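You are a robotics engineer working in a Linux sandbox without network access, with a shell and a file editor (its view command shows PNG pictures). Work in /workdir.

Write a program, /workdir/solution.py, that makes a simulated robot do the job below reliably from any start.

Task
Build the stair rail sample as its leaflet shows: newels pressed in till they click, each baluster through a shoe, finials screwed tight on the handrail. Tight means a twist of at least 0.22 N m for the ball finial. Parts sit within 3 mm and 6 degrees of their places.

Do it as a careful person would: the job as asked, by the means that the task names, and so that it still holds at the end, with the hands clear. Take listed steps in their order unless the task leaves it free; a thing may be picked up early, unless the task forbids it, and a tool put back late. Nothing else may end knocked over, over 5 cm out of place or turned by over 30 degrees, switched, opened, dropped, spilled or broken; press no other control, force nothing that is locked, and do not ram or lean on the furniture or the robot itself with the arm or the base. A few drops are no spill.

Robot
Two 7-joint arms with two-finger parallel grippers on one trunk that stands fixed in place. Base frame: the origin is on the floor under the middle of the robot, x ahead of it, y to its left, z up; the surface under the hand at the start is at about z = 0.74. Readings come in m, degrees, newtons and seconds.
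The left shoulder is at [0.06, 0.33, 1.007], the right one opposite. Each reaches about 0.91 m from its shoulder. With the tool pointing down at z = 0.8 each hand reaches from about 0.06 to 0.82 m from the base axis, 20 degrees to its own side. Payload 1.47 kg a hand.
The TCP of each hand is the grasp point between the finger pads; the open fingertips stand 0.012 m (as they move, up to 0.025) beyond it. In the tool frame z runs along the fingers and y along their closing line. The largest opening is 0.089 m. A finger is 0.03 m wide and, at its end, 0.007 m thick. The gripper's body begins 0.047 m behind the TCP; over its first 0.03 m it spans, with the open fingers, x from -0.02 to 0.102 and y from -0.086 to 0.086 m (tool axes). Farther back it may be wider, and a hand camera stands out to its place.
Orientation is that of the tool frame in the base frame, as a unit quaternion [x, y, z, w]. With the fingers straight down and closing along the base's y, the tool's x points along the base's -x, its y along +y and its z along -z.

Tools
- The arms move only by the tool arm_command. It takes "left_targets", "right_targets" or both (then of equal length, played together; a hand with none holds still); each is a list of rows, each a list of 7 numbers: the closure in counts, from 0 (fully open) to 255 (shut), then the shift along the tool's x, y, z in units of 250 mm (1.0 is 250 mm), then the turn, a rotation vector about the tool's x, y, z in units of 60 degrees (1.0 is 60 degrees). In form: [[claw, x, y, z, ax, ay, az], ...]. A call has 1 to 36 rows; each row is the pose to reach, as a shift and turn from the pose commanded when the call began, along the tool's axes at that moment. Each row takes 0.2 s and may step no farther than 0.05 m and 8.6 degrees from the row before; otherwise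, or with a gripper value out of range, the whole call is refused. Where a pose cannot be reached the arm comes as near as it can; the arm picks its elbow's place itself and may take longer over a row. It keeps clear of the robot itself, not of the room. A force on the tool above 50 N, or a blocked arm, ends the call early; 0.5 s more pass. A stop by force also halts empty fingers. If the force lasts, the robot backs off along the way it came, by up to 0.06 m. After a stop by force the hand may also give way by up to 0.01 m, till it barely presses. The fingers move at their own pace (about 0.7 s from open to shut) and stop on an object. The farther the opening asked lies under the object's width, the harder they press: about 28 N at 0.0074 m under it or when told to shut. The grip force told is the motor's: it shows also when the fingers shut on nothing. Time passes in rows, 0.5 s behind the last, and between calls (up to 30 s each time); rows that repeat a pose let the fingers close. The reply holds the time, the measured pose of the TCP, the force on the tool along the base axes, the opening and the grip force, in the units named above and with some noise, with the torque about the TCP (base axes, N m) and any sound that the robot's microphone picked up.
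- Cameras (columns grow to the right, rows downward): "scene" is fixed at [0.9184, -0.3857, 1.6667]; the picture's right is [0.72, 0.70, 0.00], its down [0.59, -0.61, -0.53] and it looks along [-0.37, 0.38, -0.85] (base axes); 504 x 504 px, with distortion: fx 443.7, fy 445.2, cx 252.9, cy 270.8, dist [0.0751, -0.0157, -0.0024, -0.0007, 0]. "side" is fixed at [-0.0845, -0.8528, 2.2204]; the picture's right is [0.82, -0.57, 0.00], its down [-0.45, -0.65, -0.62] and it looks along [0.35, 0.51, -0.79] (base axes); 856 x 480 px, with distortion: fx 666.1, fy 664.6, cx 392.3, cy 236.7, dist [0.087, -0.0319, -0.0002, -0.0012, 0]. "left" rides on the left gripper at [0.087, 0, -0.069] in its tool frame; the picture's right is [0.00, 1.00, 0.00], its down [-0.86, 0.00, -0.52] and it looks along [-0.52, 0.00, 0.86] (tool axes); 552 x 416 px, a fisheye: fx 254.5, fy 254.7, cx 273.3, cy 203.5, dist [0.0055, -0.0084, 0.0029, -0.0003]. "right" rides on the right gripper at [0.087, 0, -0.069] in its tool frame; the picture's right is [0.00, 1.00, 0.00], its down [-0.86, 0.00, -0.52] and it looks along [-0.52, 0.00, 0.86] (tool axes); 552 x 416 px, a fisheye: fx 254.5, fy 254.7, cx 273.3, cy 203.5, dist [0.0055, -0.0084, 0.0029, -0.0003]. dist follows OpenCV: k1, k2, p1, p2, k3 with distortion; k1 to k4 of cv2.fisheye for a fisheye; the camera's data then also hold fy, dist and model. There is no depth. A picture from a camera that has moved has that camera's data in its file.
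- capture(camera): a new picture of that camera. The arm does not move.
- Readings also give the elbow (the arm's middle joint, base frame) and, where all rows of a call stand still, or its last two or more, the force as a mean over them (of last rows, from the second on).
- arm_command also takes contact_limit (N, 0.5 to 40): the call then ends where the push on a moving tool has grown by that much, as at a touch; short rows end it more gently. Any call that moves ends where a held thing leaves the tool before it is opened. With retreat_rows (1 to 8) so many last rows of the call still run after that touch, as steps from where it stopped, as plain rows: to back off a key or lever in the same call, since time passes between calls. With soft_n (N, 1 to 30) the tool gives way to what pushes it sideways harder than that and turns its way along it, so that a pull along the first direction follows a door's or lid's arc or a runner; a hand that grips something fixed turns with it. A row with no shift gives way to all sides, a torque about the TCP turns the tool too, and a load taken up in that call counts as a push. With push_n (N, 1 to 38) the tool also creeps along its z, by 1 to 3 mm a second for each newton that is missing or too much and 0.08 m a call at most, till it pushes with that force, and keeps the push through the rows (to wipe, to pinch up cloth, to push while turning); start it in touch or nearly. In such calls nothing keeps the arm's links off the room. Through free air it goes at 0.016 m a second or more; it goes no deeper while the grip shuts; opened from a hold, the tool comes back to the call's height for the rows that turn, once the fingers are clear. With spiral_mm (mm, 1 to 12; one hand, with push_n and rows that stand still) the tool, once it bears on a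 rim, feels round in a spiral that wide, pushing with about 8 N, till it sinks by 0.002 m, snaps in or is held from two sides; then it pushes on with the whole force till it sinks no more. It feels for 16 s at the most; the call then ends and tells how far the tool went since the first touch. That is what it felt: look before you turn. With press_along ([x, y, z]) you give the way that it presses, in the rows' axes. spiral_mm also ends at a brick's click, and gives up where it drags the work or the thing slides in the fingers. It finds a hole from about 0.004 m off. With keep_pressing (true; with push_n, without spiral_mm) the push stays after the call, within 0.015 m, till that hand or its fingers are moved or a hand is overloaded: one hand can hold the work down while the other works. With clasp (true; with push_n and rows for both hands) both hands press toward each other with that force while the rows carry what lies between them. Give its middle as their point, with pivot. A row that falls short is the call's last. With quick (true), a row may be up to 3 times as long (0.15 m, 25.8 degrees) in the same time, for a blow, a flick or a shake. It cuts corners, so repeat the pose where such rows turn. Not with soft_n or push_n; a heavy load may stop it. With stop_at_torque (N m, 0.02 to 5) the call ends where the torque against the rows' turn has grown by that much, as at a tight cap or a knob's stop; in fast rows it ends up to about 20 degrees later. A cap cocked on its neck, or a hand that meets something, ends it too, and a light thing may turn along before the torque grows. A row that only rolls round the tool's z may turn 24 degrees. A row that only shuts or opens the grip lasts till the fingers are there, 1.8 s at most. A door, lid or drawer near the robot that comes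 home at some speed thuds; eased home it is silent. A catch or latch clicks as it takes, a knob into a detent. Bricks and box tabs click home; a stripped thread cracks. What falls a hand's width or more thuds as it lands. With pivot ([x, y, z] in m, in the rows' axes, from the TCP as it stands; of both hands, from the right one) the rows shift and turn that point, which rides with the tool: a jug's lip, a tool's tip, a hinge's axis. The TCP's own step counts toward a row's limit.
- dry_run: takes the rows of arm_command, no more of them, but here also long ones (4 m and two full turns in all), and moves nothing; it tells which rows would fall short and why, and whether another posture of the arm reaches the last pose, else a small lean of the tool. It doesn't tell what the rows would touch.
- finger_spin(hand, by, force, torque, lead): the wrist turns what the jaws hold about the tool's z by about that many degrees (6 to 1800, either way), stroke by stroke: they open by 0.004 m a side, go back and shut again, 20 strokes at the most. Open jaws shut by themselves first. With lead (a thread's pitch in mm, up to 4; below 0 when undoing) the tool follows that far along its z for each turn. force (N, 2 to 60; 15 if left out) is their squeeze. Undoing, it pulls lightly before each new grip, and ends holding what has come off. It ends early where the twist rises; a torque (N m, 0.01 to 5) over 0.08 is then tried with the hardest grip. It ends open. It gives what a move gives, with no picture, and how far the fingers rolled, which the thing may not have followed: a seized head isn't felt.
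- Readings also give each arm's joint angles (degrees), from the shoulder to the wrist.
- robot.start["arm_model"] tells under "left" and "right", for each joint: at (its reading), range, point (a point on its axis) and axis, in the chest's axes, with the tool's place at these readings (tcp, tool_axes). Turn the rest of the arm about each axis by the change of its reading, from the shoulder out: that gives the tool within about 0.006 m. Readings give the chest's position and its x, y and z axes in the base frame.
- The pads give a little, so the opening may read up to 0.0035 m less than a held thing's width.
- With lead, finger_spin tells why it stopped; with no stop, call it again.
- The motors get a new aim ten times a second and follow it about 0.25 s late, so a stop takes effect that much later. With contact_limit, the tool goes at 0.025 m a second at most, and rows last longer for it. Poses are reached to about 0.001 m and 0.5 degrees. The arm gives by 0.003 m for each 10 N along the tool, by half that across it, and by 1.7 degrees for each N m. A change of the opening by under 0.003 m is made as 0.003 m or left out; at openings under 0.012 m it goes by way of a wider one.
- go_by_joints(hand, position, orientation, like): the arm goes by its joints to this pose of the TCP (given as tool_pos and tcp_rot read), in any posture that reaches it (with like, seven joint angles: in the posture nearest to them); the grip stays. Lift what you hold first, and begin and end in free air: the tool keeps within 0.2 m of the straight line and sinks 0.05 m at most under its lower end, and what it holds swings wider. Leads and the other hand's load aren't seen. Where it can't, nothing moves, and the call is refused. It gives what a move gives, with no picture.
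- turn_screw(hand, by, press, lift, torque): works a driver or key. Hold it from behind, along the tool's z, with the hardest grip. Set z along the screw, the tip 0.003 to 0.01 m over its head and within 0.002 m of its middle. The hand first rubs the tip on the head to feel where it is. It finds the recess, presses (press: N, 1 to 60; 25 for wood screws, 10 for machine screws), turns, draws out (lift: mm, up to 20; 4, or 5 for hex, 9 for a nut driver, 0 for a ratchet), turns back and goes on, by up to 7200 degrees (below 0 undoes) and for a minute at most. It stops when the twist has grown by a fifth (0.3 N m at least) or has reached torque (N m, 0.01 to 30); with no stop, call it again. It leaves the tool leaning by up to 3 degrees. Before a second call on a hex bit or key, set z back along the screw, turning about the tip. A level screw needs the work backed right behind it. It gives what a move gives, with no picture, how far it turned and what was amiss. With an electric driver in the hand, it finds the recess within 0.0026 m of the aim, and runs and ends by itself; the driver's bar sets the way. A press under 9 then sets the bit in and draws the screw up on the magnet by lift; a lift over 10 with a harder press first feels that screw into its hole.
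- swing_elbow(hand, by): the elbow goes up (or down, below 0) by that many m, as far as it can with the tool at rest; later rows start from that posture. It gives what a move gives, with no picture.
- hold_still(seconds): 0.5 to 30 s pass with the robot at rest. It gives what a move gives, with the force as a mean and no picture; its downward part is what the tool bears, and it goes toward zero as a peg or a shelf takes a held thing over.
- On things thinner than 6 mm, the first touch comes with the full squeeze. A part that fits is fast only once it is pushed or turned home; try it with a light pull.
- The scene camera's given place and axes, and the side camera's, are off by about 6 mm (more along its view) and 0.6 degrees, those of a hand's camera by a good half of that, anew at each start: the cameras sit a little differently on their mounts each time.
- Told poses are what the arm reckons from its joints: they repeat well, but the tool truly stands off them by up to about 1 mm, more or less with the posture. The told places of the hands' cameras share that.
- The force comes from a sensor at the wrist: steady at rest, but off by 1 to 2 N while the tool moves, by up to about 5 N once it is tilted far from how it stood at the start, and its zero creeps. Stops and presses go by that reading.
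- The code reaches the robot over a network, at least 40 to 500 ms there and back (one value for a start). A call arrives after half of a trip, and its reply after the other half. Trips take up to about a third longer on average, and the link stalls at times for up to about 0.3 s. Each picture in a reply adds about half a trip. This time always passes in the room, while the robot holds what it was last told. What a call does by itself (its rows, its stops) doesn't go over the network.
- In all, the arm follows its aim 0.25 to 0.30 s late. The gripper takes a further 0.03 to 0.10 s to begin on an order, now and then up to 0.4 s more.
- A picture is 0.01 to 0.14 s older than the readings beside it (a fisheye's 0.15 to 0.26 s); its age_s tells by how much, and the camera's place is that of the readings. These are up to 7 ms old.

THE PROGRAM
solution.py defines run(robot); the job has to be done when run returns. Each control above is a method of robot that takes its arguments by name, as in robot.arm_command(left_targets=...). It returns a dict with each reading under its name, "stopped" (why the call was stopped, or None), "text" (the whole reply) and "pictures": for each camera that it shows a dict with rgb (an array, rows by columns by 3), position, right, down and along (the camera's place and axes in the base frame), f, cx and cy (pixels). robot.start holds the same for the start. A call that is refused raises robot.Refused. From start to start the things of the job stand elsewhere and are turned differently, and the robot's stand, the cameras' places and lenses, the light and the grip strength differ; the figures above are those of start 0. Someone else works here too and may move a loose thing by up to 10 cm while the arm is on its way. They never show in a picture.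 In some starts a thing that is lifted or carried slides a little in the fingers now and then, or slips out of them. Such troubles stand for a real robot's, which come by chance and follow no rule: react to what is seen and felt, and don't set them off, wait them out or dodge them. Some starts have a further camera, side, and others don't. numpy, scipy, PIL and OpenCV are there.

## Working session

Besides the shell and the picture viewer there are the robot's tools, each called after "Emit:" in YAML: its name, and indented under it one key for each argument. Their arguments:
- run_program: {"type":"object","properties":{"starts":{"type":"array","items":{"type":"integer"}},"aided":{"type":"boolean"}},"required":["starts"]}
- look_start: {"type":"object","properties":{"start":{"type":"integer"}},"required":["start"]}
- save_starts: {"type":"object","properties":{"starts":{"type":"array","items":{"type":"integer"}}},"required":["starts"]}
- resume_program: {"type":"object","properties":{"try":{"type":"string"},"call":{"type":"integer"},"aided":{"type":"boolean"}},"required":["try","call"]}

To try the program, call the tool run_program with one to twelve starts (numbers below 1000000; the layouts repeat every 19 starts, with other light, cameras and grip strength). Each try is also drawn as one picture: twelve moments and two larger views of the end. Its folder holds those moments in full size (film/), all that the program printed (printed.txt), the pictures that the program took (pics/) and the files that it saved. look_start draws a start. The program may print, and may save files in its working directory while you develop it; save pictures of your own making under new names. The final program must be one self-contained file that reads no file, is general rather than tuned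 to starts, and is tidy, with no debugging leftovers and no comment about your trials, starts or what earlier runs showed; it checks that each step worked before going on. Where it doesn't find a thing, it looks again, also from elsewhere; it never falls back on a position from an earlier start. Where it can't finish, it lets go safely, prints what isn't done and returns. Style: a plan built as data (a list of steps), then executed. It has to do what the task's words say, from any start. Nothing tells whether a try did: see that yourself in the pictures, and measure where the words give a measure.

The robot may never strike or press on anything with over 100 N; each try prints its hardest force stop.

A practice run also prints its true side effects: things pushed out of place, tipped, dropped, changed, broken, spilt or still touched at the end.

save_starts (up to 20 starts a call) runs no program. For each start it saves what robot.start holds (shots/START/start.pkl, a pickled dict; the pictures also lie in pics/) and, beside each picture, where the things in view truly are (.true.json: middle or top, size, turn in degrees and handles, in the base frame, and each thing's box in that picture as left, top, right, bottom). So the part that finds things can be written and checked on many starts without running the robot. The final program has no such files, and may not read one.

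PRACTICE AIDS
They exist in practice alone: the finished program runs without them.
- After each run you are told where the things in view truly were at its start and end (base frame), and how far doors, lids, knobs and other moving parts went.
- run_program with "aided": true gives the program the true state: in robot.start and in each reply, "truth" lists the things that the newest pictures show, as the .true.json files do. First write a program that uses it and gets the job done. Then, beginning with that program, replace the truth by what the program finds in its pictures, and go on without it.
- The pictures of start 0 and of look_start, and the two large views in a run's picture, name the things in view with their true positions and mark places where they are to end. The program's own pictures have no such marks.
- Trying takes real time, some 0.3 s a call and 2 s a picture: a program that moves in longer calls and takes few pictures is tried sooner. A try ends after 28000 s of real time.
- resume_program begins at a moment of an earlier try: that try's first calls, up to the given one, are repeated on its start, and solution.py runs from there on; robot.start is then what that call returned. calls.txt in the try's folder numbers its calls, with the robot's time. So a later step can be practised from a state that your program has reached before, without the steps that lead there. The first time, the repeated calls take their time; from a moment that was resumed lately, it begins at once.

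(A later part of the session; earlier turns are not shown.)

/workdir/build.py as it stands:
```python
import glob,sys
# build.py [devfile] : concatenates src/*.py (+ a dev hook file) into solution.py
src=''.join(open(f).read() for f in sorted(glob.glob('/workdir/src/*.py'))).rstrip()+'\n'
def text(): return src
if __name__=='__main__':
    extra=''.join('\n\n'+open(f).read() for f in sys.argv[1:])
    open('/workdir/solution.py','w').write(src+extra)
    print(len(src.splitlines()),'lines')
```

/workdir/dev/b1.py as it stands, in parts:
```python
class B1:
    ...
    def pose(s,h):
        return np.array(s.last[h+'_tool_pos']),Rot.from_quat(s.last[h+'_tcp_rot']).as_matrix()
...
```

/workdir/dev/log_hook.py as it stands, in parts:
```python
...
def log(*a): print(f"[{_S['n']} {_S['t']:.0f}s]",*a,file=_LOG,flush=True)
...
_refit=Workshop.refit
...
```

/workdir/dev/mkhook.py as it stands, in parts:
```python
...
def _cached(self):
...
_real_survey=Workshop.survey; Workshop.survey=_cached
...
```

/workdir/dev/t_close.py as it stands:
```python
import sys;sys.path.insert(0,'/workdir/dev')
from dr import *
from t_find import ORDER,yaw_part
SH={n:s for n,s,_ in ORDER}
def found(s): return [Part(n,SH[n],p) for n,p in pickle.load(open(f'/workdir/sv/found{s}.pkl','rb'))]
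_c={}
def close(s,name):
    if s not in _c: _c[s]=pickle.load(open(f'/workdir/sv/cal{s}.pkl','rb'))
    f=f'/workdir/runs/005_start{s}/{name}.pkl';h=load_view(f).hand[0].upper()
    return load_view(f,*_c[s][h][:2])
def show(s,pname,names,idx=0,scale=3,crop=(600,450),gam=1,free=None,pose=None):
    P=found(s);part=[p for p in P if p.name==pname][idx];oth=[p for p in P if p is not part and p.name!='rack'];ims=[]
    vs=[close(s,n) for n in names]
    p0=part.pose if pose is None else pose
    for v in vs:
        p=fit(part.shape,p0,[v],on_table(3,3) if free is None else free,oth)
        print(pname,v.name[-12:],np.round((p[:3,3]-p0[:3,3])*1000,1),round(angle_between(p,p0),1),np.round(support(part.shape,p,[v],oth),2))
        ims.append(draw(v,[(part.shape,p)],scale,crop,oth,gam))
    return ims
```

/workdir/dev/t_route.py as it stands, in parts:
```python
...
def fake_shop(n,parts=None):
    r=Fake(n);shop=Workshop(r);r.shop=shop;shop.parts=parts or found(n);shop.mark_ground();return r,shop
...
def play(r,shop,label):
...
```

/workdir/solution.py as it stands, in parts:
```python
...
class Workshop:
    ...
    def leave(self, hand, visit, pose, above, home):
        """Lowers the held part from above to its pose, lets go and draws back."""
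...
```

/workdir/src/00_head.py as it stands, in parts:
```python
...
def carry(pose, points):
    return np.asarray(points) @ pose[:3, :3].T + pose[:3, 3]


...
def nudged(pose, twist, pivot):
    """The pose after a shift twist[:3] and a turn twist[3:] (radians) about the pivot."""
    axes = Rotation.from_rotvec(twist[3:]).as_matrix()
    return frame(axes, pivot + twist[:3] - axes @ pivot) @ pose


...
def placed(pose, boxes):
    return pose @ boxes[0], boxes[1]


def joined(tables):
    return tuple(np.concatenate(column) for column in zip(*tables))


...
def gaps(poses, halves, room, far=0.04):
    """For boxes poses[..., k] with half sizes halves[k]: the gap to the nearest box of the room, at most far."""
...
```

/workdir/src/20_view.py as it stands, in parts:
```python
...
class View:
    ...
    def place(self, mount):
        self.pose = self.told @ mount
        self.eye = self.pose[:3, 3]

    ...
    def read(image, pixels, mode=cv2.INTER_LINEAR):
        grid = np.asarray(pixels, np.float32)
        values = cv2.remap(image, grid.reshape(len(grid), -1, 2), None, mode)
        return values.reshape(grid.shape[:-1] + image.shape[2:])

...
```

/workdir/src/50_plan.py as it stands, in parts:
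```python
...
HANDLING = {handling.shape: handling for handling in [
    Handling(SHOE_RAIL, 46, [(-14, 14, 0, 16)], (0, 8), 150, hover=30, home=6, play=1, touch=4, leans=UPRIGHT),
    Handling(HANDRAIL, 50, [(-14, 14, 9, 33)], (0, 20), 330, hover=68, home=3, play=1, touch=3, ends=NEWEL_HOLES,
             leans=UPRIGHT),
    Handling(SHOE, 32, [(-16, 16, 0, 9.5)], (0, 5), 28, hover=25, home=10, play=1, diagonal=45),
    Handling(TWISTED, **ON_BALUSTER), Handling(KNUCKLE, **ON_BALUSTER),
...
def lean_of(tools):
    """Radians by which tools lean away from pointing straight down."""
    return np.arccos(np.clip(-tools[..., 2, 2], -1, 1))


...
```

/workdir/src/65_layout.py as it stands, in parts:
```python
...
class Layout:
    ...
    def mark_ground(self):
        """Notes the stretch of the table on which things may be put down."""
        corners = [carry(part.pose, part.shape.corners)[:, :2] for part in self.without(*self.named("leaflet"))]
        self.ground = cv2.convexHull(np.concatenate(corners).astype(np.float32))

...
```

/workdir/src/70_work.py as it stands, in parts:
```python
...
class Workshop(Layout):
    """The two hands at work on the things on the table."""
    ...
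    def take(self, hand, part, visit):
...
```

```bash
cd /workdir; for f in dev/log_hook.py dev/cache_hook.py dev/mkhook.py dev/late_hook.py dev/t_route.py dev/lg.sh dev/rv.py dev/ed.py; do echo "#### $f"; cut -c1-260 $f | head -120; done
```

```text
#### dev/log_hook.py
# dev only: logs every call, fit and picture
import pickle,time,traceback,re
_LOG=open('log.txt','w');_S={'n':0,'t':0,'truth':None,'shop':None}
np.set_printoptions(suppress=True,linewidth=200,precision=2)
def log(*a): print(f"[{_S['n']} {_S['t']:.0f}s]",*a,file=_LOG,flush=True)
class _Robot:
    def __init__(s,r): s._r=r; s.start=r.start; s.Refused=r.Refused; s.pics=0
    def __getattr__(s,name):
        f=getattr(s._r,name)
        def call(**kw):
            try: r=f(**kw)
            except s.Refused as e: log('REFUSED',name,e); raise
            _S['n']+=1; _S['t']=r.get('time_s',_S['t'])
            if name=='capture':
                s.pics+=1; _S['pic']=r['pictures'][kw['camera']]; _S['truth']=r.get('truth'); return r
            if name=='hold_still' and kw['seconds']<=0.5: return r
            h=kw.get('hand') or ('left' if 'left_targets' in kw else 'right')
            opt={k:v for k,v in kw.items() if k not in('hand','left_targets','right_targets','position','orientation','like','press_along')}
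            extra=[l for l in r['text'].splitlines() if not re.match(r'(time_s|left_|right_|chest|truth)',l)]
            if name=='dry_run': log(name,r['text']); return r
            rows=kw.get(h+'_targets')
            info=f"{len(rows)}r c{rows[-1][0]:.0f} d{np.array(rows[-1][1:4])*250} a{np.linalg.norm(rows[-1][4:])*60:.1f}" if rows else ''
            if name=='go_by_joints': info=f"dJ{np.abs(np.array(r[h+'_joint angles'])-kw['like']).max():.0f} J{np.round(r[h+'_joint angles']).astype(int)}"
            log(name[:3],h[0],info,opt or '','p',np.array(r[h+'_tool_pos'])*1000,'F',r[h+'_force'],*(['M',r[h+'_wrist_torque']] if np.abs(r[h+'_wrist_torque']).max()>0.15 or name=='finger_spin' else []),'w',r[h+'_grip_width'],'STOP '+str(r['stopped']) if r['st
            return r
        return call
_look=Hand.look
def _look2(self):
    v=_look(self);shop=_S['shop'];v.n=_S['n']
    pic={k:x for k,x in _S['pic'].items()}
    pic['rgb']=cv2.imencode('.png',np.asarray(pic['rgb'],np.uint8))[1]
    pickle.dump(dict(pic=pic,hand=self.name,tool=self.tool,opening=self.opening,mount=self.mount,colour=self.colour,truth=_S['truth'],joints=[h.joints for h in shop.hands],
        parts=[(p.name,p.pose,p.seat,p is self.held) for p in shop.parts]),open(f"v{_S['n']:04d}.pkl",'wb'))
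    log('look',self.name[0]);return v
Hand.look=_look2
_choose=Workshop.choose
def _choose2(s,step):
    p,m,last=_choose(s,step);L=lambda T:int(round(np.degrees(lean_of(T))*np.sign(T[2,0]+1e-9)))
    log('#### choose',step.name,step.x,m.arm.name,'lean',L(m.take.tool),L(m.leave.tool),f'cost {m.cost:.1f}','' if last else 'RELAY to %s'%(m.leave.pose[:3,3]*1000));return p,m,last
Workshop.choose=_choose2
def _truth(part,pose):
    T=[t for t in _S['truth'] or [] if part.name.split()[-1] in t['name'].split()[-1:]]
    if not T: return ''
    m=carry(pose,part.shape.middle);t=min(T,key=lambda t:np.linalg.norm(m-t['centre']))
    yaw=np.degrees(np.arctan2(pose[1,0],pose[0,0]))
    return f"vs truth {(m-t['centre'])*1000} yaw {(yaw-t['yaw']+45)%90-45:.1f} tilt {np.degrees(np.arccos(np.clip(pose[2,2],-1,1))):.1f}/{t['tilt']}"
_refit=Workshop.refit
def _refit2(self,part,views,free,*a,**k):
    before=part.pose;pose,share=_refit(self,part,views,free,*a,**k)
    log('   fit',part.name,'moved',(carry(pose,part.shape.middle)-carry(before,part.shape.middle))*1000,f'{angle_between(pose,before):.1f}deg share {share:.2f}',_truth(part,pose))
    return pose,share
Workshop.refit=_refit2
def _trace(cls,name):
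    f=getattr(cls,name)
    def g(self,*a,**k):
        log('==',name,*[getattr(x,'name',x) for x in a if isinstance(x,(str,Part,Hand,Trouble))]);t=time.process_time()
        try: return f(self,*a,**k)
        except Trouble as e: log('TROUBLE in',name,e); raise
    setattr(cls,name,g)
for _n in TRACE if 'TRACE' in globals() else ('build_in','set_down','leave','press','screw','recover'):
    if hasattr(Workshop,_n): _trace(Workshop,_n)
_init=Workshop.__init__
def _init2(self,robot): _init(self,robot); _S['shop']=self
Workshop.__init__=_init2
_run=run
def run(robot):
    try: _run(_Robot(robot))
    except Exception as e: log(traceback.format_exc()); print('EXC',repr(e))
    log('end cpu',time.process_time())
#### dev/cache_hook.py
CACHE={'[0.918, -0.386, 1.667][0.423, 0.1867, 1.0313]': (0, [([[0.999972, -0.007511, -0.000697, -0.002119], [0.007512, 0.999971, 0.0012, 0.002471], [0.000688, -0.001205, 0.999999, 0.003267]], [1.0814000368118286, 1.0055999755859375, 0.9133999943733215]), ([[0.
def _cached(self):
    st=self.hands[0].robot.start
    key=str(np.round(st['pictures']['scene']['position'],3).tolist())+str(st['left_tool_pos'])
    if key not in CACHE: return _real_survey(self)
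    s,cal,parts=CACHE[key]
    sh={n:x for n,x,_ in KIT}
    full=lambda m:frame(squared(np.array(m)[:,:3]),np.array(m)[:,3])
    for h,(m,c) in zip(self.hands,cal): h.mount,h.colour=full(m),np.array(c)
    self.parts+=[Part(n,sh[n],full(p)) for n,p in parts]
_real_survey=Workshop.survey; Workshop.survey=_cached
#### dev/mkhook.py
# writes dev/cache_hook.py: cached survey results for starts 0..18 (dev only)
import sys;sys.path.insert(0,'/workdir/dev')
from t_close import *
out={}
for s in range(19):
    st=pickle.load(open(f'/workdir/shots/{s}/start.pkl','rb'));cal=pickle.load(open(f'/workdir/sv/cal{s}.pkl','rb'))
    key=str(np.round(st['pictures']['scene']['position'],3).tolist())+str(st['left_tool_pos'])
    out[key]=(s,[(np.round(cal[h][0],6)[:3].tolist(),np.round(cal[h][1],4).tolist()) for h in 'LR'],[(p.name,np.round(p.pose,5)[:3].tolist()) for p in found(s)])
open('/workdir/dev/cache_hook.py','w').write('CACHE='+repr(out)+'''
def _cached(self):
    st=self.hands[0].robot.start
    key=str(np.round(st['pictures']['scene']['position'],3).tolist())+str(st['left_tool_pos'])
    if key not in CACHE: return _real_survey(self)
    s,cal,parts=CACHE[key]
    sh={n:x for n,x,_ in KIT}
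    full=lambda m:frame(squared(np.array(m)[:,:3]),np.array(m)[:,3])
    for h,(m,c) in zip(self.hands,cal): h.mount,h.colour=full(m),np.array(c)
    self.parts+=[Part(n,sh[n],full(p)) for n,p in parts]
_real_survey=Workshop.survey; Workshop.survey=_cached
''')
print(len(out))
#### dev/late_hook.py
PLAN = PLAN[9:]
#### dev/t_route.py
# offline: a fake robot that only does kinematics, to test planning and routes
import sys;sys.path.insert(0,'/workdir/dev')
from t_close import *
class Fake:
    class Refused(Exception): pass
    def __init__(s,n):
        s.start=pickle.load(open(f'/workdir/shots/{n}/start.pkl','rb'));s.arms={h:Arm(h,s.start) for h in HANDS};s.t=0;s.legs=0;s.w={h:0.0889 for h in HANDS};s.shop=None
    def reply(s):
        r={'stopped':None,'text':''}
        for h,a in s.arms.items():
            T=a.chain.forward(a.joints)[0][0]
            r.update({h+'_tool_pos':T[:3,3],h+'_tcp_rot':Rotation.from_matrix(T[:3,:3]).as_quat(),h+'_joint angles':np.degrees(a.joints),h+'_grip_width':s.w[h],h+'_force':[0,0,0],h+'_wrist_torque':[0,0,0]})
        return r
    def hold_still(s,seconds): s.t+=seconds+.8; return s.reply()
    def go_by_joints(s,hand,position,orientation,like):
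        a=s.arms[hand];q,ok=a.chain.solve(frame(Rotation.from_quat(orientation).as_matrix(),position),np.radians(like));assert ok[0]
        P=a.chain.forward(np.linspace(a.joints,q[0],30))[0][:,:3,3];d=unit(P[-1]-P[0]);off=np.linalg.norm(np.cross(P-P[0],d),axis=1).max();sink=min(P[0,2],P[-1,2])-P[:,2].min()
        if off>0.19 or sink>0.045: print('   wide leg',round(off,2),round(sink,3))
        s.t+=1.2+np.degrees(np.abs(q[0]-a.joints).max())/60;s.legs+=1;a.joints=q[0];return s.reply()
    def arm_command(s,**k):
        h='left' if 'left_targets' in k else 'right';a=s.arms[h];rows=np.array(k[h+'_targets']);T=a.chain.forward(a.joints)[0][0]
        q=a.chain.follow(a.joints,[T@frame(Rotation.from_rotvec(r[4:]*60,degrees=True).as_matrix(),r[1:4]*.25) for r in rows])
        if q is None: print('   falls short')
        else: a.joints=q[-1]
        s.t+=len(rows)*.2+.8;s.w[h]=0.0889*(1-rows[-1,0]/255)
        if rows[-1,0]==255: s.w[h]=CUR[0].width-.001
        return {**s.reply(),'text':'snap'}
def fake_shop(n,parts=None):
    r=Fake(n);shop=Workshop(r);r.shop=shop;shop.parts=parts or found(n);shop.mark_ground();return r,shop
Hand.look=lambda s:s.wait() or 1
Workshop.refit=lambda s,part,*a,**k:(part.pose,0.7,100)
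Fake.finger_spin=lambda s,**k:{**s.reply(),'stopped':'the twist at the wrist rose to the torque asked for'}
def lean(T): return int(round(np.degrees(np.arccos(np.clip(-T[2,2],-1,1)))*np.sign(T[2,0]+1e-9)))
OUT=[];CUR=[]
_take=Workshop.take
def take(s,hand,part,visit): CUR[:]=[visit];return _take(s,hand,part,visit)
Workshop.take=take
def desc(m,tag,t): OUT.append(f"{m.part.name[:1]}{m.part.name.split()[-1][:2]}{tag}:{m.arm.name[0]}{lean(m.take.tool)},{lean(m.leave.tool)}{'D' if abs(m.take.width-.045)<1e-4 else ''}({m.cost:.1f}{'' if time.time()-t<10 else ' %ds'%(time.time()-t)})")
_det=Workshop.detour
def det(s,place):
    t=time.time();m=_det(s,place)
    desc(m,'*',t) if m else OUT.append('NO-'+place.name+' %ds'%(time.time()-t));return m
Workshop.detour=det
_dir=Workshop.direct_move
def dire(s,place):
    t=time.time();m=_dir(s,place)
    if m and sys._getframe(2).f_code.co_name=='build_in' and (m.cost>2 or time.time()-t>10): desc(m,'',t)
    return m
Workshop.direct_move=dire
def play(r,shop,label):
    t=time.time();OUT.clear()
    for step in PLAN[1:]:
        try: getattr(shop,step.action)(step.place)
        except Trouble as e:
            OUT.append(f'FAIL[{step}: {e}]')
            for h in shop.hands: h.held=None
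            if step.action=='build_in':
              for p in shop.loose_for(step.place,shop.parts)[:1]: p.place=step.place;p.pose=shop.seat_of(p.place);p.seat=inverse(shop.base.pose)@p.pose
    print(label,'sim',round(r.t),'cpu',round(time.time()-t),*OUT,flush=True)
if __name__=='__main__':
  for n in map(int,sys.argv[1:]): play(*fake_shop(n),n)
#### dev/lg.sh
#!/bin/bash
# lg.sh run start from to : compact log between call numbers
awk -v a=$3 -v b=$4 '{n=substr($1,2)+0; if ($1 ~ /^\[[0-9]/ && n>=a && n<=b) print}' /workdir/runs/$1_start$2/log.txt | grep -v '\] look' | sed -E 's/ (left|right) joints allow a turn about the tool.s z of: \[[^]]*\]//; s/stopped in row ([0-9]+) \((left|right)
#### dev/rv.py
# views saved by log_hook
import sys;sys.path.insert(0,'/workdir/dev')
from dr import *
SH={n:x for n,x,_ in KIT}
def rv(run,s,n):
    d=pickle.load(open(f'/workdir/runs/{run:03d}_start{s}/v{n:04d}.pkl','rb'));pic=dict(d['pic']);pic['rgb']=cv2.imdecode(pic['rgb'],1)
    v=View(pic,d['tool'],d['opening'],d['mount'],d['colour']);v.d=d;v.parts=[];v.held=None
    for name,pose,seat,held in d['parts']:
        p=Part(name,SH[name],pose);p.seat=seat;v.parts.append(p)
        if held: v.held=p
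    return v
def nums(run,s): return sorted(int(f[-8:-4]) for f in glob.glob(f'/workdir/runs/{run:03d}_start{s}/v0*.pkl')+glob.glob(f'/workdir/runs/{run:03d}_start{s}/v1*.pkl'))
def over(v,parts=None,scale=2,box=None,gam=0.6,dots=True):
    im=cv2.resize((255*(np.clip(v.rgb[...,::-1],0,255)/255)**gam).astype(np.uint8),None,fx=scale,fy=scale,interpolation=cv2.INTER_CUBIC)
    for p in (v.parts if parts is None else parts) if dots else []:
        o=Outline(p.shape,p.pose,v,[q for q in v.parts if q is not p],3)
        for q,k in zip(o.pixels,o.kind if o.count else []): cv2.circle(im,tuple(np.round(((q+.5)*scale-.5)*4).astype(int)),4,COL[k],-1,cv2.LINE_AA,2)
    if box: x0,y0,x1,y1=[int(k*scale) for k in box];im=im[y0:y1,x0:x1]
    return im
if __name__=='__main__':
    # rv.py scale box|- dots run:start:n ...
    sc=float(sys.argv[1]);box=None if sys.argv[2]=='-' else tuple(map(int,sys.argv[2].split(',')));ims=[]
    for a in sys.argv[4:]:
        v=rv(*map(int,a.split(':')))
        for dots in {'0':[False],'1':[True],'2':[False,True]}[sys.argv[3]]:
            im=np.ascontiguousarray(over(v,None,sc,box,dots=dots));cv2.putText(im,a,(3,14),0,0.5,(0,0,255),1);ims.append(im)
    sheet(ims,max(1,min(len(ims),1900//ims[0].shape[1])))
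#### dev/ed.py
def edit(p,*pairs):
    p='/workdir/'+p
    s=open(p).read()
    for a,b in pairs:
        assert s.count(a)==1,(s.count(a),a)
        s=s.replace(a,b)
    open(p,'w').write(s)
```

```bash
cd /workdir; python3 - <<'E'
import sys; sys.path.insert(0,'dev')
from ed import edit
s=open('dev/log_hook.py').read()
a=s.index('_choose=Workshop.choose'); b=s.index('def _truth')
s=s[:a]+'''def _planned(name):
    f=getattr(Workshop,name)
    def g(s,place):
        t=time.process_time();m=f(s,place);L=lambda T:int(round(np.degrees(lean_of(T))*np.sign(T[2,0]+1e-9)))
        log('####',name,place.name,place.x,*([m.part.name,m.arm.name,'lean',L(m.take.tool),L(m.leave.tool),f'w {m.take.width*1000:.0f}/{m.take.opening*1000:.0f} cost {m.cost:.1f} from',m.part.pose[:3,3]*1000,'to',m.leave.pose[:3,3]*1000] if m else ['NONE']),f'{time.process_time()-t:.0f}s');return m
    setattr(Workshop,name,g)
_planned('direct_move');_planned('detour')
'''+s[b:]
s=s.replace("before=part.pose;pose,share=_refit(","before=part.pose;pose,share,edges=_refit(").replace("deg share {share:.2f}'","deg share {share:.2f}/{edges:.0f}'").replace("    return pose,share\n","    return pose,share,edges\n")
s=s.replace("('build_in','set_down','leave','press','screw','recover')","('build_in','take','put_down','lower','press','screw','search_for','inspect','clear_hands')")
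s=s.replace("isinstance(x,(str,Part,Hand,Trouble))","isinstance(x,(str,Part,Hand,Trouble,Place))")
open('dev/log_hook.py','w').write(s)
for f in ('dev/cache_hook.py','dev/mkhook.py'):
    s=open(f).read()
    s=s.replace('def _cached(self):','def _cached(self,_):').replace('_real_survey(self)','_real_survey(self,_)').replace("for n,p in parts]\n","for n,p in parts]\n    self.mark_ground()\n")
    open(f,'w').write(s)
E
tail -12 dev/cache_hook.py | cut -c1-200; cat src/30_fit.py src/35_find.py
```

```text
CACHE={'[0.918, -0.386, 1.667][0.423, 0.1867, 1.0313]': (0, [([[0.999972, -0.007511, -0.000697, -0.002119], [0.007512, 0.999971, 0.0012, 0.002471], [0.000688, -0.001205, 0.999999, 0.003267]], [1.08140
def _cached(self,_):
    st=self.hands[0].robot.start
    key=str(np.round(st['pictures']['scene']['position'],3).tolist())+str(st['left_tool_pos'])
    if key not in CACHE: return _real_survey(self,_)
    s,cal,parts=CACHE[key]
    sh={n:x for n,x,_ in KIT}
    full=lambda m:frame(squared(np.array(m)[:,:3]),np.array(m)[:,3])
    for h,(m,c) in zip(self.hands,cal): h.mount,h.colour=full(m),np.array(c)
    self.parts+=[Part(n,sh[n],full(p)) for n,p in parts]
    self.mark_ground()
_real_survey=Workshop.survey; Workshop.survey=_cached

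# ---------------------------------------------------------------- fitting a drawing to pictures

class Part:
    """A thing in the room. Once built in, it has its place and its seat, its pose on the base."""

    def __init__(self, name, shape, pose=None):
        self.name, self.shape, self.pose, self.place, self.seat = name, shape, pose, None, None

    @property
    def middle(self):
        return carry(self.pose, self.shape.middle)


class Outline:
    """The edges of a thing that a view should show, with what the picture holds across each of them."""
    STEP = 0.5

    def __init__(self, shape, pose, view, others, reach):
        eye = carry(inverse(pose), view.eye)
        facing = np.einsum("nkj,nj->nk", shape.normals, unit(eye - shape.points))
        front = facing > 0.02
        rim = (front[:, 0] != front[:, 1]) & ~shape.mark
        plain = (shape.stuff != IRON) | (np.linalg.norm(eye - shape.points, axis=1) < 0.15)
        inner = (shape.sharp | shape.mark) & (facing.min(1) > 0.15) & plain
        keep = np.flatnonzero(rim | inner)
        points = carry(pose, shape.points[keep])
        pixels = view.project(points)
        gripped = (np.abs(carry(inverse(view.tool), points)[:, 1]) < view.opening / 2 + 0.002) & (shape.stuff[keep] != IRON)
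        shown = view.shows(pixels[:, None], gripped[:, None])[:, 0] if len(keep) else gripped
        for thing, place in [(shape, pose)] + [(other.shape, other.pose) for other in others]:
            back = inverse(place)
            shown[shown] = ~thing.hides(carry(back, view.eye), carry(back, points[shown]))
        keep, self.points, self.pixels = keep[shown], points[shown], pixels[shown]
        self.count = len(keep)
        if not self.count:
            return
        upward = shape.normals[keep] @ pose[2, :3]
        self.stuff = shape.stuff[keep]
        stepped = (shape.mark[keep] | (np.abs(upward[:, 0] - upward[:, 1]) > 0.6)) & (self.stuff != IRON)
        self.kind = np.where(rim[keep], SILHOUETTE, np.where(stepped, STEP, CREASE))
        side = np.where(rim[keep], front[keep, 1], upward[:, 1] > upward[:, 0] + 0.01).astype(int)
        self.lit = upward[np.arange(self.count), side] > 0.6
        self.motion = np.stack([view.project(self.points + step) - self.pixels for step in np.eye(3) * 1e-4], -1) / 1e-4
        along, inward = (np.einsum("nij,nj->ni", self.motion, way @ pose[:3, :3].T)
                         for way in (shape.along[keep], shape.into[keep, side]))
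        self.weight = np.minimum(np.linalg.norm(along, axis=1) * shape.length[keep] / 3, 1.5)
        along = unit(along)
        self.normal = along[:, ::-1] * [1, -1]
        self.normal *= np.where(np.sum(self.normal * inward, 1) < 0, -1, 1)[:, None]
        self._read(view, along, reach, gripped[shown])

    def _read(self, view, along, reach, gripped):
        offsets = np.arange(-reach - 2, reach + 2.1, self.STEP)
        line = self.pixels[:, None] + offsets[:, None] * self.normal[:, None]
        tones = sum(view.read(view.tones, line + k * along[:, None]) for k in (-1.2, 0, 1.2)) / 3
        light, warmth = np.moveaxis((tones[:, 5:-3] - tones[:, 3:-5]), -1, 0)
        self.inside, outside = stuff_of(tones[:, 8:]), stuff_of(tones[:, :-8])
        rim = np.select([self.stuff[:, None] == k for k in (WOOD, IRON, WHITE)],
                        [np.maximum(warmth, 0) * 1.3 + np.abs(light) * outside[..., 1] + outside[..., 0]
                         * np.hypot(light, warmth) * self.inside[..., 0],
                         np.maximum(-light, 0) * (1 - self.inside[..., 0]),
                         np.where(self.lit[:, None], np.maximum(light, 0), np.abs(light)) + np.maximum(-warmth, 0)],
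                        np.abs(light) + np.maximum(-warmth, 0))
        self.evidence = np.select([self.kind[:, None] == SILHOUETTE, self.kind[:, None] == STEP],
                                  [rim, np.maximum(light, 0)], np.abs(light) * (0.7 + 1.5 * self.inside[..., 1]))
        self.evidence *= view.shows(line[:, 4:-4], gripped[:, None])

    def slopes(self, pivot):
        """How far each edge moves along its normal, in pixels, for a twist about the pivot."""
        push = np.einsum("ni,nij->nj", self.normal, self.motion)
        return np.c_[push, np.cross(self.points - pivot, push)]


def peaks_of(evidence):
    """Offsets (pixels) and strengths (0 to 1) of the edges found along each line."""
    before, here, after = evidence[:, :-2], evidence[:, 1:-1], evidence[:, 2:]
    top = (here > before) & (here >= after)
    fine = np.where(top, (after - before) / (2 * (2 * here - before - after) + 1e-9), 0)
    offsets = (np.arange(here.shape[1]) - here.shape[1] // 2 + fine) * Outline.STEP
    return offsets, np.where(top, here ** 2 / (here ** 2 + 0.07 ** 2), 0)


def freedom(shifts, turns, axes=np.eye(3)):
    """Columns of twists, one spread long each: shifts (mm) along and turns (degrees) about the axes."""
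    spread = np.r_[np.array(shifts) * MM, np.radians(turns)]
    return (np.kron(np.eye(2), axes) * spread)[:, spread > 0]


def on_table(millimetres, degrees, height=0):
    return freedom((millimetres, millimetres, height), (0, 0, degrees))


def outlines(shape, pose, views, others, reach):
    found = [Outline(shape, pose, view, others, reach) for view in views]
    return [outline for outline in found if outline.count]


def gathered(seen, name):
    return np.concatenate([getattr(outline, name) for outline in seen])


def evened(weight, slopes):
    """Weights that give every direction of motion the same say, so that a bar's ends count like its sides."""
    normal = slopes.T @ (slopes * weight[:, None])
    normal += 0.02 * np.trace(normal) / len(normal) * np.eye(len(normal))
    return weight * np.sum(slopes @ np.linalg.inv(normal) * slopes, 1)


def fit(shape, start, views, free, others=(), pivot=None, search=True):
    """The pose near start, within the given freedom, whose edges lie on those in the views."""
    pivot = carry(start, shape.middle) if pivot is None else pivot
    amounts, pose = np.zeros(free.shape[1]), start
    for stage, width in enumerate((None, 1.5, 0.8) if search else (1.5, 0.8)):
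        seen = outlines(shape, pose, views, others, 5 if width else 24)
        if not seen:
            break
        slopes = np.concatenate([outline.slopes(pivot) for outline in seen]) @ free
        evidence, weight = gathered(seen, "evidence"), gathered(seen, "weight")
        if width is None:
            amounts = searched(evidence, slopes, evened(weight, slopes))
        else:
            amounts = amounts + settled(evidence, slopes, weight, amounts, width)
        pose = nudged(start, free @ amounts, pivot)
    return pose


def searched(evidence, slopes, weight):
    """The amounts, out of many tried, that bring most edges onto evidence."""
    rng = np.random.default_rng(0)
    rows, weight = np.unique(rng.choice(len(weight), 600, p=weight / weight.sum()), return_counts=True)
    evidence, slopes = evidence[rows], slopes[rows]
    strength = (evidence ** 2 / (evidence ** 2 + 0.1 ** 2)).astype(np.float32)
    best, middle = np.zeros(slopes.shape[1]), evidence.shape[1] // 2
    for scale, count, blur in ((1.0, 2500, 3.0), (0.3, 500, 2.0), (0.1, 300, 1.0)):
        smooth = np.pad(cv2.GaussianBlur(strength, (15, 1), blur), ((0, 0), (1, 1)))
        tries = best + scale * np.r_[[best * 0], rng.normal(size=(count, len(best)))]
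        index = np.clip(np.round(tries @ slopes.T / Outline.STEP).astype(int) + middle + 1, 0, smooth.shape[1] - 1)
        score = smooth[np.arange(len(weight)), index] @ weight / weight.sum() - 0.004 * np.sum(tries ** 2, 1)
        best = tries[score.argmax()]
    return best


def settled(evidence, slopes, weight, amounts, width):
    """The robust least-squares step that draws each edge to the peaks near it."""
    offsets, strength = peaks_of(evidence)
    step = np.zeros(len(amounts))
    for _ in range(8):
        misses = offsets - (slopes @ step)[:, None]
        belief = strength * np.exp(-0.5 * (misses / width) ** 2)
        belief /= belief.sum(1, keepdims=True) + 0.15
        trust = weight / (2 * width ** 2)
        normal = slopes.T @ (slopes * (belief.sum(1) * trust)[:, None]) + np.eye(len(step))
        step += np.linalg.solve(normal, slopes.T @ (np.sum(belief * misses, 1) * trust) - amounts - step)
    return step


def support(shape, pose, views, others=()):
    """The share of a thing's edges that the views bear out, and how many edges they could show."""
    seen = outlines(shape, pose, views, others, 3)
    if not seen:
        return 0.0, 0.0
    offsets, strength = peaks_of(gathered(seen, "evidence"))
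    borne = (strength * np.exp(-0.5 * (offsets / 1.1) ** 2)).max(1)
    weight, stuff = gathered(seen, "weight"), gathered(seen, "stuff")
    wood, iron, _ = gathered(seen, "inside")[:, 6].T
    colour = np.select([stuff == WOOD, stuff == IRON, stuff == WHITE], [wood, iron, 1 - wood - iron], 1 - wood)
    rim = weight * (gathered(seen, "kind") == SILHOUETTE)
    right_colour = min(1.0, colour @ rim / (rim.sum() + 1e-9) / 0.7)
    say = evened(weight, np.concatenate([outline.slopes(pose[:3, 3])[:, :2] for outline in seen]))
    return float(borne @ say / say.sum() * right_colour), float(weight.sum())


# ---------------------------------------------------------------- finding things

class Rest:
    """One way in which a thing may lie on the table, and the heights (mm) at which it is told best.

    Only in a steady way is a thing ever put down.
    """

    def __init__(self, shape, heights, tipped=0.0, steady=True):
        pose = turn("y", tipped) @ shift(*-shape.middle)
        self.pose = shift(z=TABLE - carry(pose, shape.corners)[:, 2].min()) @ pose
        self.shape, self.heights, self.steady = shape, heights, steady
        self.turns = shape.turns if tipped % 180 == 0 else 1
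        self.reach = np.linalg.norm(carry(self.pose, shape.corners)[:, :2], axis=1).max()

    def at(self, x, y, yaw):
        return shift(x, y) @ turn("z", yaw) @ self.pose

    def stencil(self, height, step):
        """A picture of its section, above 0 within and below 0 in a band around it."""
        half = int(self.reach / step) + 6
        spots = table_grid(step / 3, TABLE + (height - 1) * MM, np.array([[-half - 1 / 3, half + 0.5]] * 2) * step)
        section = self.shape.contains(carry(inverse(self.pose), spots.reshape(-1, 3))).reshape(spots.shape[:2])
        section = section.astype(np.uint8)
        for label in self.shape.labels:
            corners = (carry(self.pose, label) - spots[0, 0])[:, 1::-1] * 3 / step
            cv2.fillConvexPoly(section, corners.round().astype(np.int32), 0)
        band = cv2.dilate(section, cv2.getStructuringElement(cv2.MORPH_ELLIPSE, (19, 19))) - section
        both = section / max(section.sum(), 1) - band / max(band.sum(), 1)
        return 9 * cv2.resize(both.astype(np.float32), (2 * half + 1,) * 2, interpolation=cv2.INTER_AREA)


# For each shape: the ways in which it is laid out, then the ways in which it may come down after a fall.
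RESTS = {
    BASE: ([Rest(BASE, [32])], []),
    HANDRAIL: ([Rest(HANDRAIL, [32])], []),
    SHOE_RAIL: ([Rest(SHOE_RAIL, [16])], []),
    STAND: ([Rest(STAND, [26])], []),
    RACK: ([Rest(RACK, [32])], []),
    LEAFLET: ([Rest(LEAFLET_PICTURE, [42])], []),
    SHOE: ([Rest(SHOE, [8, 16])], [Rest(SHOE, [16], 180), Rest(SHOE, [16], 90, steady=False),
                                   Rest(SHOE, [16], 114)]),
    FINIAL: ([Rest(FINIAL, [16], 88)], [Rest(FINIAL, [8, 32])]),
    WHITE_NEWEL: ([Rest(WHITE_NEWEL, [42], 90), Rest(WHITE_NEWEL, [180], steady=False)], []),
    OAK_NEWEL: ([Rest(OAK_NEWEL, [26], 90), Rest(OAK_NEWEL, [42, 100, 180], steady=False)], []),
    TWISTED: ([], [Rest(TWISTED, [8], 89.5)]),
    KNUCKLE: ([], [Rest(KNUCKLE, [8], 86.5)]),
    **{skirt: ([Rest(skirt, [26])], [Rest(skirt, [26], 180), Rest(skirt, [32], 100)])
       for skirt in (WHITE_SKIRT, OAK_SKIRT)},
}


def clearest(views, point, count):
    """The views that show a point best."""
    def merit(view):
        shown = view.shows(view.project(point)[None, None])[0, 0]
        return (0.2 + shown) * (unit(point - view.eye) @ view.pose[:3, 2]) / np.linalg.norm(point - view.eye)
    return sorted(views, key=merit, reverse=True)[:count]


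class Search:
    """Looks for things in a set of views: stencils on level slices of the room suggest, edges decide."""
    STEP = 0.002

    def __init__(self, views, area=AREA):
        self.views, self.area, self.slices = views, area, {}

    def slice(self, height):
        if height not in self.slices:
            grid = table_grid(self.STEP, TABLE + height * MM, self.area)
            total, weights = 0, 0.02
            for view in self.views:
                pixels = view.project(grid)
                weight = np.clip(-unit(grid - view.eye)[..., 2:] - 0.4, 0, 1) ** 2
                weight *= view.shows(pixels)[..., None]
                total, weights = total + stuff_of(view.read(view.tones, pixels)) * weight, weights + weight
            self.slices[height] = (total / weights).astype(np.float32)
        return self.slices[height]

    def suggestions(self, rest, count, known):
        """Poses away from the known things at which the thing's sections match the slices best."""
        coarse = 2 if rest.reach > 0.13 else 1
        step = self.STEP * coarse
        maps = [np.ascontiguousarray(cv2.blur(self.slice(height), (2 * coarse - 1,) * 2)[::coarse, ::coarse,
                                                                                         rest.shape.material])
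                for height in rest.heights]
        stencils = [rest.stencil(height, step) for height in rest.heights]
        period, size = 360 / rest.turns, stencils[0].shape
        yaws = np.linspace(0, period, int(np.ceil(period / min(15, np.degrees(2 * step / rest.reach)))), False)
        best, best_yaw = np.full(maps[0].shape, -1.0), np.zeros(maps[0].shape)
        for yaw in yaws:
            spin = cv2.getRotationMatrix2D((size[0] // 2, size[0] // 2), yaw, 1)
            score = sum(cv2.filter2D(image, -1, cv2.warpAffine(stencil, spin, size), borderType=cv2.BORDER_REPLICATE)
                        for image, stencil in zip(maps, stencils)) / len(maps)
            best_yaw[score > best], best = yaw, np.maximum(best, score)
        heart = (np.argwhere(stencils[0] > 0).mean(0) - size[0] // 2) * step
        reversed_ = shift(*2 * heart) @ turn("z", 180)
        best[best < cv2.dilate(best, np.ones((7, 7)))] = -1
        for other in known:
            corners = (carry(other.pose, other.shape.corners)[:, :2] - self.area[:, 0]) / step
            cv2.fillConvexPoly(best, cv2.convexHull(corners[:, ::-1].round().astype(np.int32)), -1.0)
        for _ in range(count):
            u, v = np.unravel_index(best.argmax(), best.shape)
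            if best[u, v] < 0.08:
                return
            x, y = self.area[:, 0] + np.array([u, v]) * step
            yield rest.at(x, y, best_yaw[u, v])
            if rest.turns == 1:
                yield shift(x, y) @ turn("z", best_yaw[u, v]) @ reversed_ @ rest.pose
            cv2.circle(best, (int(v), int(u)), int(max(0.02, rest.reach / 3) / step), -1.0, -1)

    def candidates(self, shape, known, fallen=False, count=6):
        """(support, pose) of places where the thing may be, clear of the known things, the best first."""
        found = []
        for rest in RESTS[shape][0] + (RESTS[shape][1] if fallen else []):
            free = [pose for pose in self.suggestions(rest, 5 * count, known) if not overlaps(shape, pose, known)]
            for pose in free[:count * (2 if rest.turns == 1 else 1)]:
                views = clearest(self.views, carry(pose, shape.middle), 6)
                doubt = 8 if shape is LEAFLET else 5
                pose = fit(shape, pose, views, on_table(doubt, np.degrees(doubt * MM / rest.reach)), known)
                if shape is FINIAL and rest.turns == 1:
                    pose = fit(shape, swung_round(pose, views, known), views, on_table(2, 10), known)
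                share, edges = support(shape, pose, views, known)
                found.append((share * min(1, edges / 40), pose))
        return sorted(found, key=lambda item: -item[0])


def swung_round(pose, views, known):
    """A lying finial turned about its ball to where the views show its collar."""
    ball = carry(pose, BALL)
    return max((nudged(pose, np.radians([0, 0, 0, 0, 0, yaw]), ball) for yaw in range(0, 360, 20)),
               key=lambda tried: support(FINIAL, tried, views, known)[0])


# What lies on the table, the most telling first: (name, shape, how many).
KIT = [("base", BASE, 1), ("leaflet", LEAFLET, 1), ("handrail", HANDRAIL, 1), ("shoe rail", SHOE_RAIL, 1),
       ("newel stand", STAND, 1), ("oak newel", OAK_NEWEL, 1), ("rack", RACK, 1),
       ("white newel", WHITE_NEWEL, 1), ("oak skirt", OAK_SKIRT, 1), ("white skirt", WHITE_SKIRT, 1),
       ("finial", FINIAL, 2), ("shoe", SHOE, 4), ("twisted baluster", TWISTED, 2), ("knuckle baluster", KNUCKLE, 2)]
KIT_SIZE = sum(count for _, _, count in KIT)
CONVINCING = 0.38


def balusters_in(rack, views, known):
    """The balusters, not yet known, that stand in the rack's four holes."""
    found = []
    for x in (-90, -30, 30, 90):
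        start, options = rack.pose @ shift(x * MM, 0, 6 * MM), []
        if any(distance(start, part.pose) < 0.01 for part in known):
            continue
        near = clearest(views, carry(start, TWISTED.middle), 8)
        for name, shape in (("twisted baluster", TWISTED), ("knuckle baluster", KNUCKLE)):
            pose = fit(shape, start, near, on_table(1.5, 0.5), known)
            options.append((support(shape, pose, near, known)[0], Part(name, shape, pose)))
        share, part = max(options, key=lambda option: option[0])
        if share > 0.3:
            found.append(part)
    return found


def find_kit(views, known, fallen=False):
    """Adds to the known things whatever the views show of the rest."""
    search = Search(views)
    for name, shape, count in KIT:
        missing = count - sum(part.shape is shape for part in known)
        for share, pose in search.candidates(shape, known, fallen, missing + 6) if missing else []:
            if missing and share > CONVINCING and not overlaps(shape, pose, known):
                known.append(Part(name, shape, pose))
                missing -= 1
        for rack in [part for part in known if part.shape is shape is RACK]:
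            known.extend(balusters_in(rack, views, known))


def overlaps(shape, pose, others, depth=0.01):
    if not others:
        return False
    return gaps(*placed(pose, shape.boxes), joined(placed(o.pose, o.shape.boxes) for o in others)).min() < -depth
```

```bash
cd /workdir; export OMP_NUM_THREADS=1 OPENBLAS_NUM_THREADS=1; cp -r src bak/src_1020; (timeout 500 python3 dev/t_route.py 1 2 4 5 9 > v/r_a.txt 2>&1 &) ; timeout 500 python3 dev/t_route.py 10 11 17 18 > v/r_b.txt 2>&1; sleep 45; cat v/r_a.txt v/r_b.txt; python3 build.py dev/cache_hook.py dev/log_hook.py; python3 -c "import solution"
```

```text
1 sim 697 cpu 62 ffi*:l-23,65(2.8) ffi*:l-33,55(3.1) wne:r10,-80(3.2) one:l-35,-35(2.5) wsk:l-40,-40(3.4) osk:l60,60(3.3)
2 sim 699 cpu 79 ssh:r25,25(2.9) ffi*:l58,-30(3.0) ffi*:r-28,60(2.7) wne:l-35,-35(2.0) one:l-35,-35(2.1 12s) wsk:l-40,-40(3.5) osk:l60,60(3.2)
4 sim 700 cpu 65 ffi*:l-23,65(3.1) ffi*:r53,-35(2.9) one:l-35,55(2.4) wsk:r-40,-40(3.8) osk:l-40,-40(3.2)
5 sim 701 cpu 93 ffi*:r-18,70(3.0 16s) ffi*:r-38,50(2.8 11s) wne:l5,-85(2.7) one:l-30,60(2.4) wsk:l-40,-40(3.2) osk:l-40,-40(3.6)
9 sim 721 cpu 60 ffi*:l-28,60(3.1) ffi*:r-38,50(2.5 10s) wne:l20,-70(3.2) one:l0,90(2.9) wsk:r-40,-40(3.4) osk:l-40,-40(4.0)
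10 sim 730 cpu 147 ffi*:l-28,60(3.1) ffi*:l7,7(3.1 67s) ffi*:l-23,65(3.0 14s) one:l10,-80(2.4) wsk:l-40,-40(3.2) osk:l-40,-40(3.3)
11 sim 721 cpu 92 ffi*:l48,-40(2.8 12s) ffi*:r43,-45(2.8 14s) wne:l-10,80(3.9) one:r-35,-35(2.1) wsk:l-40,-40(3.3) osk:l60,60(3.4)
17 sim 693 cpu 78 ffi*:l-38,50(2.6) ffi*:r-33,55(2.7 14s) wne:l0,-90(2.4) one:l10,-80(2.5) wsk:l-40,-40(3.2) osk:l-40,-40(3.3)
18 sim 710 cpu 71 ffi*:l-28,60(2.7) ffi*:l-38,50(2.8) one:l-40,50(2.9) wsk:l-40,-40(3.1) osk:l-40,-40(3.3)
1841 lines
```

```bash
cd /workdir; cat > dev/t_syn.py <<'E'
# offline: planner on synthetic layouts (mirrored, with loose parts moved by up to 10 cm)
import sys;sys.path.insert(0,'/workdir/dev')
from t_route import *
def synth(seed):
    rng=np.random.default_rng(seed);n=seed%19;parts=found(n)
    if rng.random()<0.5:
        M=np.diag([1,-1,1,1.])
        for p in parts:
            L=np.diag([-1,1,1,1.]) if p.name in('base','leaflet','rack') or 'baluster' in p.name else M
            p.pose=M@p.pose@L
    hull=cv2.convexHull(np.concatenate([carry(p.pose,p.shape.corners)[:,:2] for p in parts if p.name!='leaflet']).astype(np.float32))
    loose=[p for p in parts if p.shape in HANDLING and 'baluster' not in p.name and not ('newel' in p.name and p.pose[2,2]>0.9)]
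    for k in rng.permutation(len(loose))[:6]:
        p=loose[k];room=joined(placed(o.pose,o.shape.boxes) for o in parts if o is not p)
        for _ in range(30):
            a=rng.uniform(0,7);d=rng.uniform(0.04,0.1)
            pose=nudged(p.pose,np.array([d*np.cos(a),d*np.sin(a),0,0,0,rng.uniform(-.5,.5)]),p.middle)
            if gaps(*placed(pose,p.shape.boxes),room).min()>0.012 and cv2.pointPolygonTest(hull,carry(pose,p.shape.middle)[:2],True)>0: p.pose=pose;break
    return n,parts
if __name__=='__main__':
    for seed in map(int,sys.argv[1:]):
        try: play(*fake_shop(*synth(seed)),seed)
        except Exception as e:
            import traceback;print(seed,'EXC',traceback.format_exc(),flush=True)
E
export OMP_NUM_THREADS=1 OPENBLAS_NUM_THREADS=1; nohup python3 dev/t_syn.py $(seq 100 135) > v/syn1.txt 2>&1 &
sleep 2; echo ok
```

```text
ok
```

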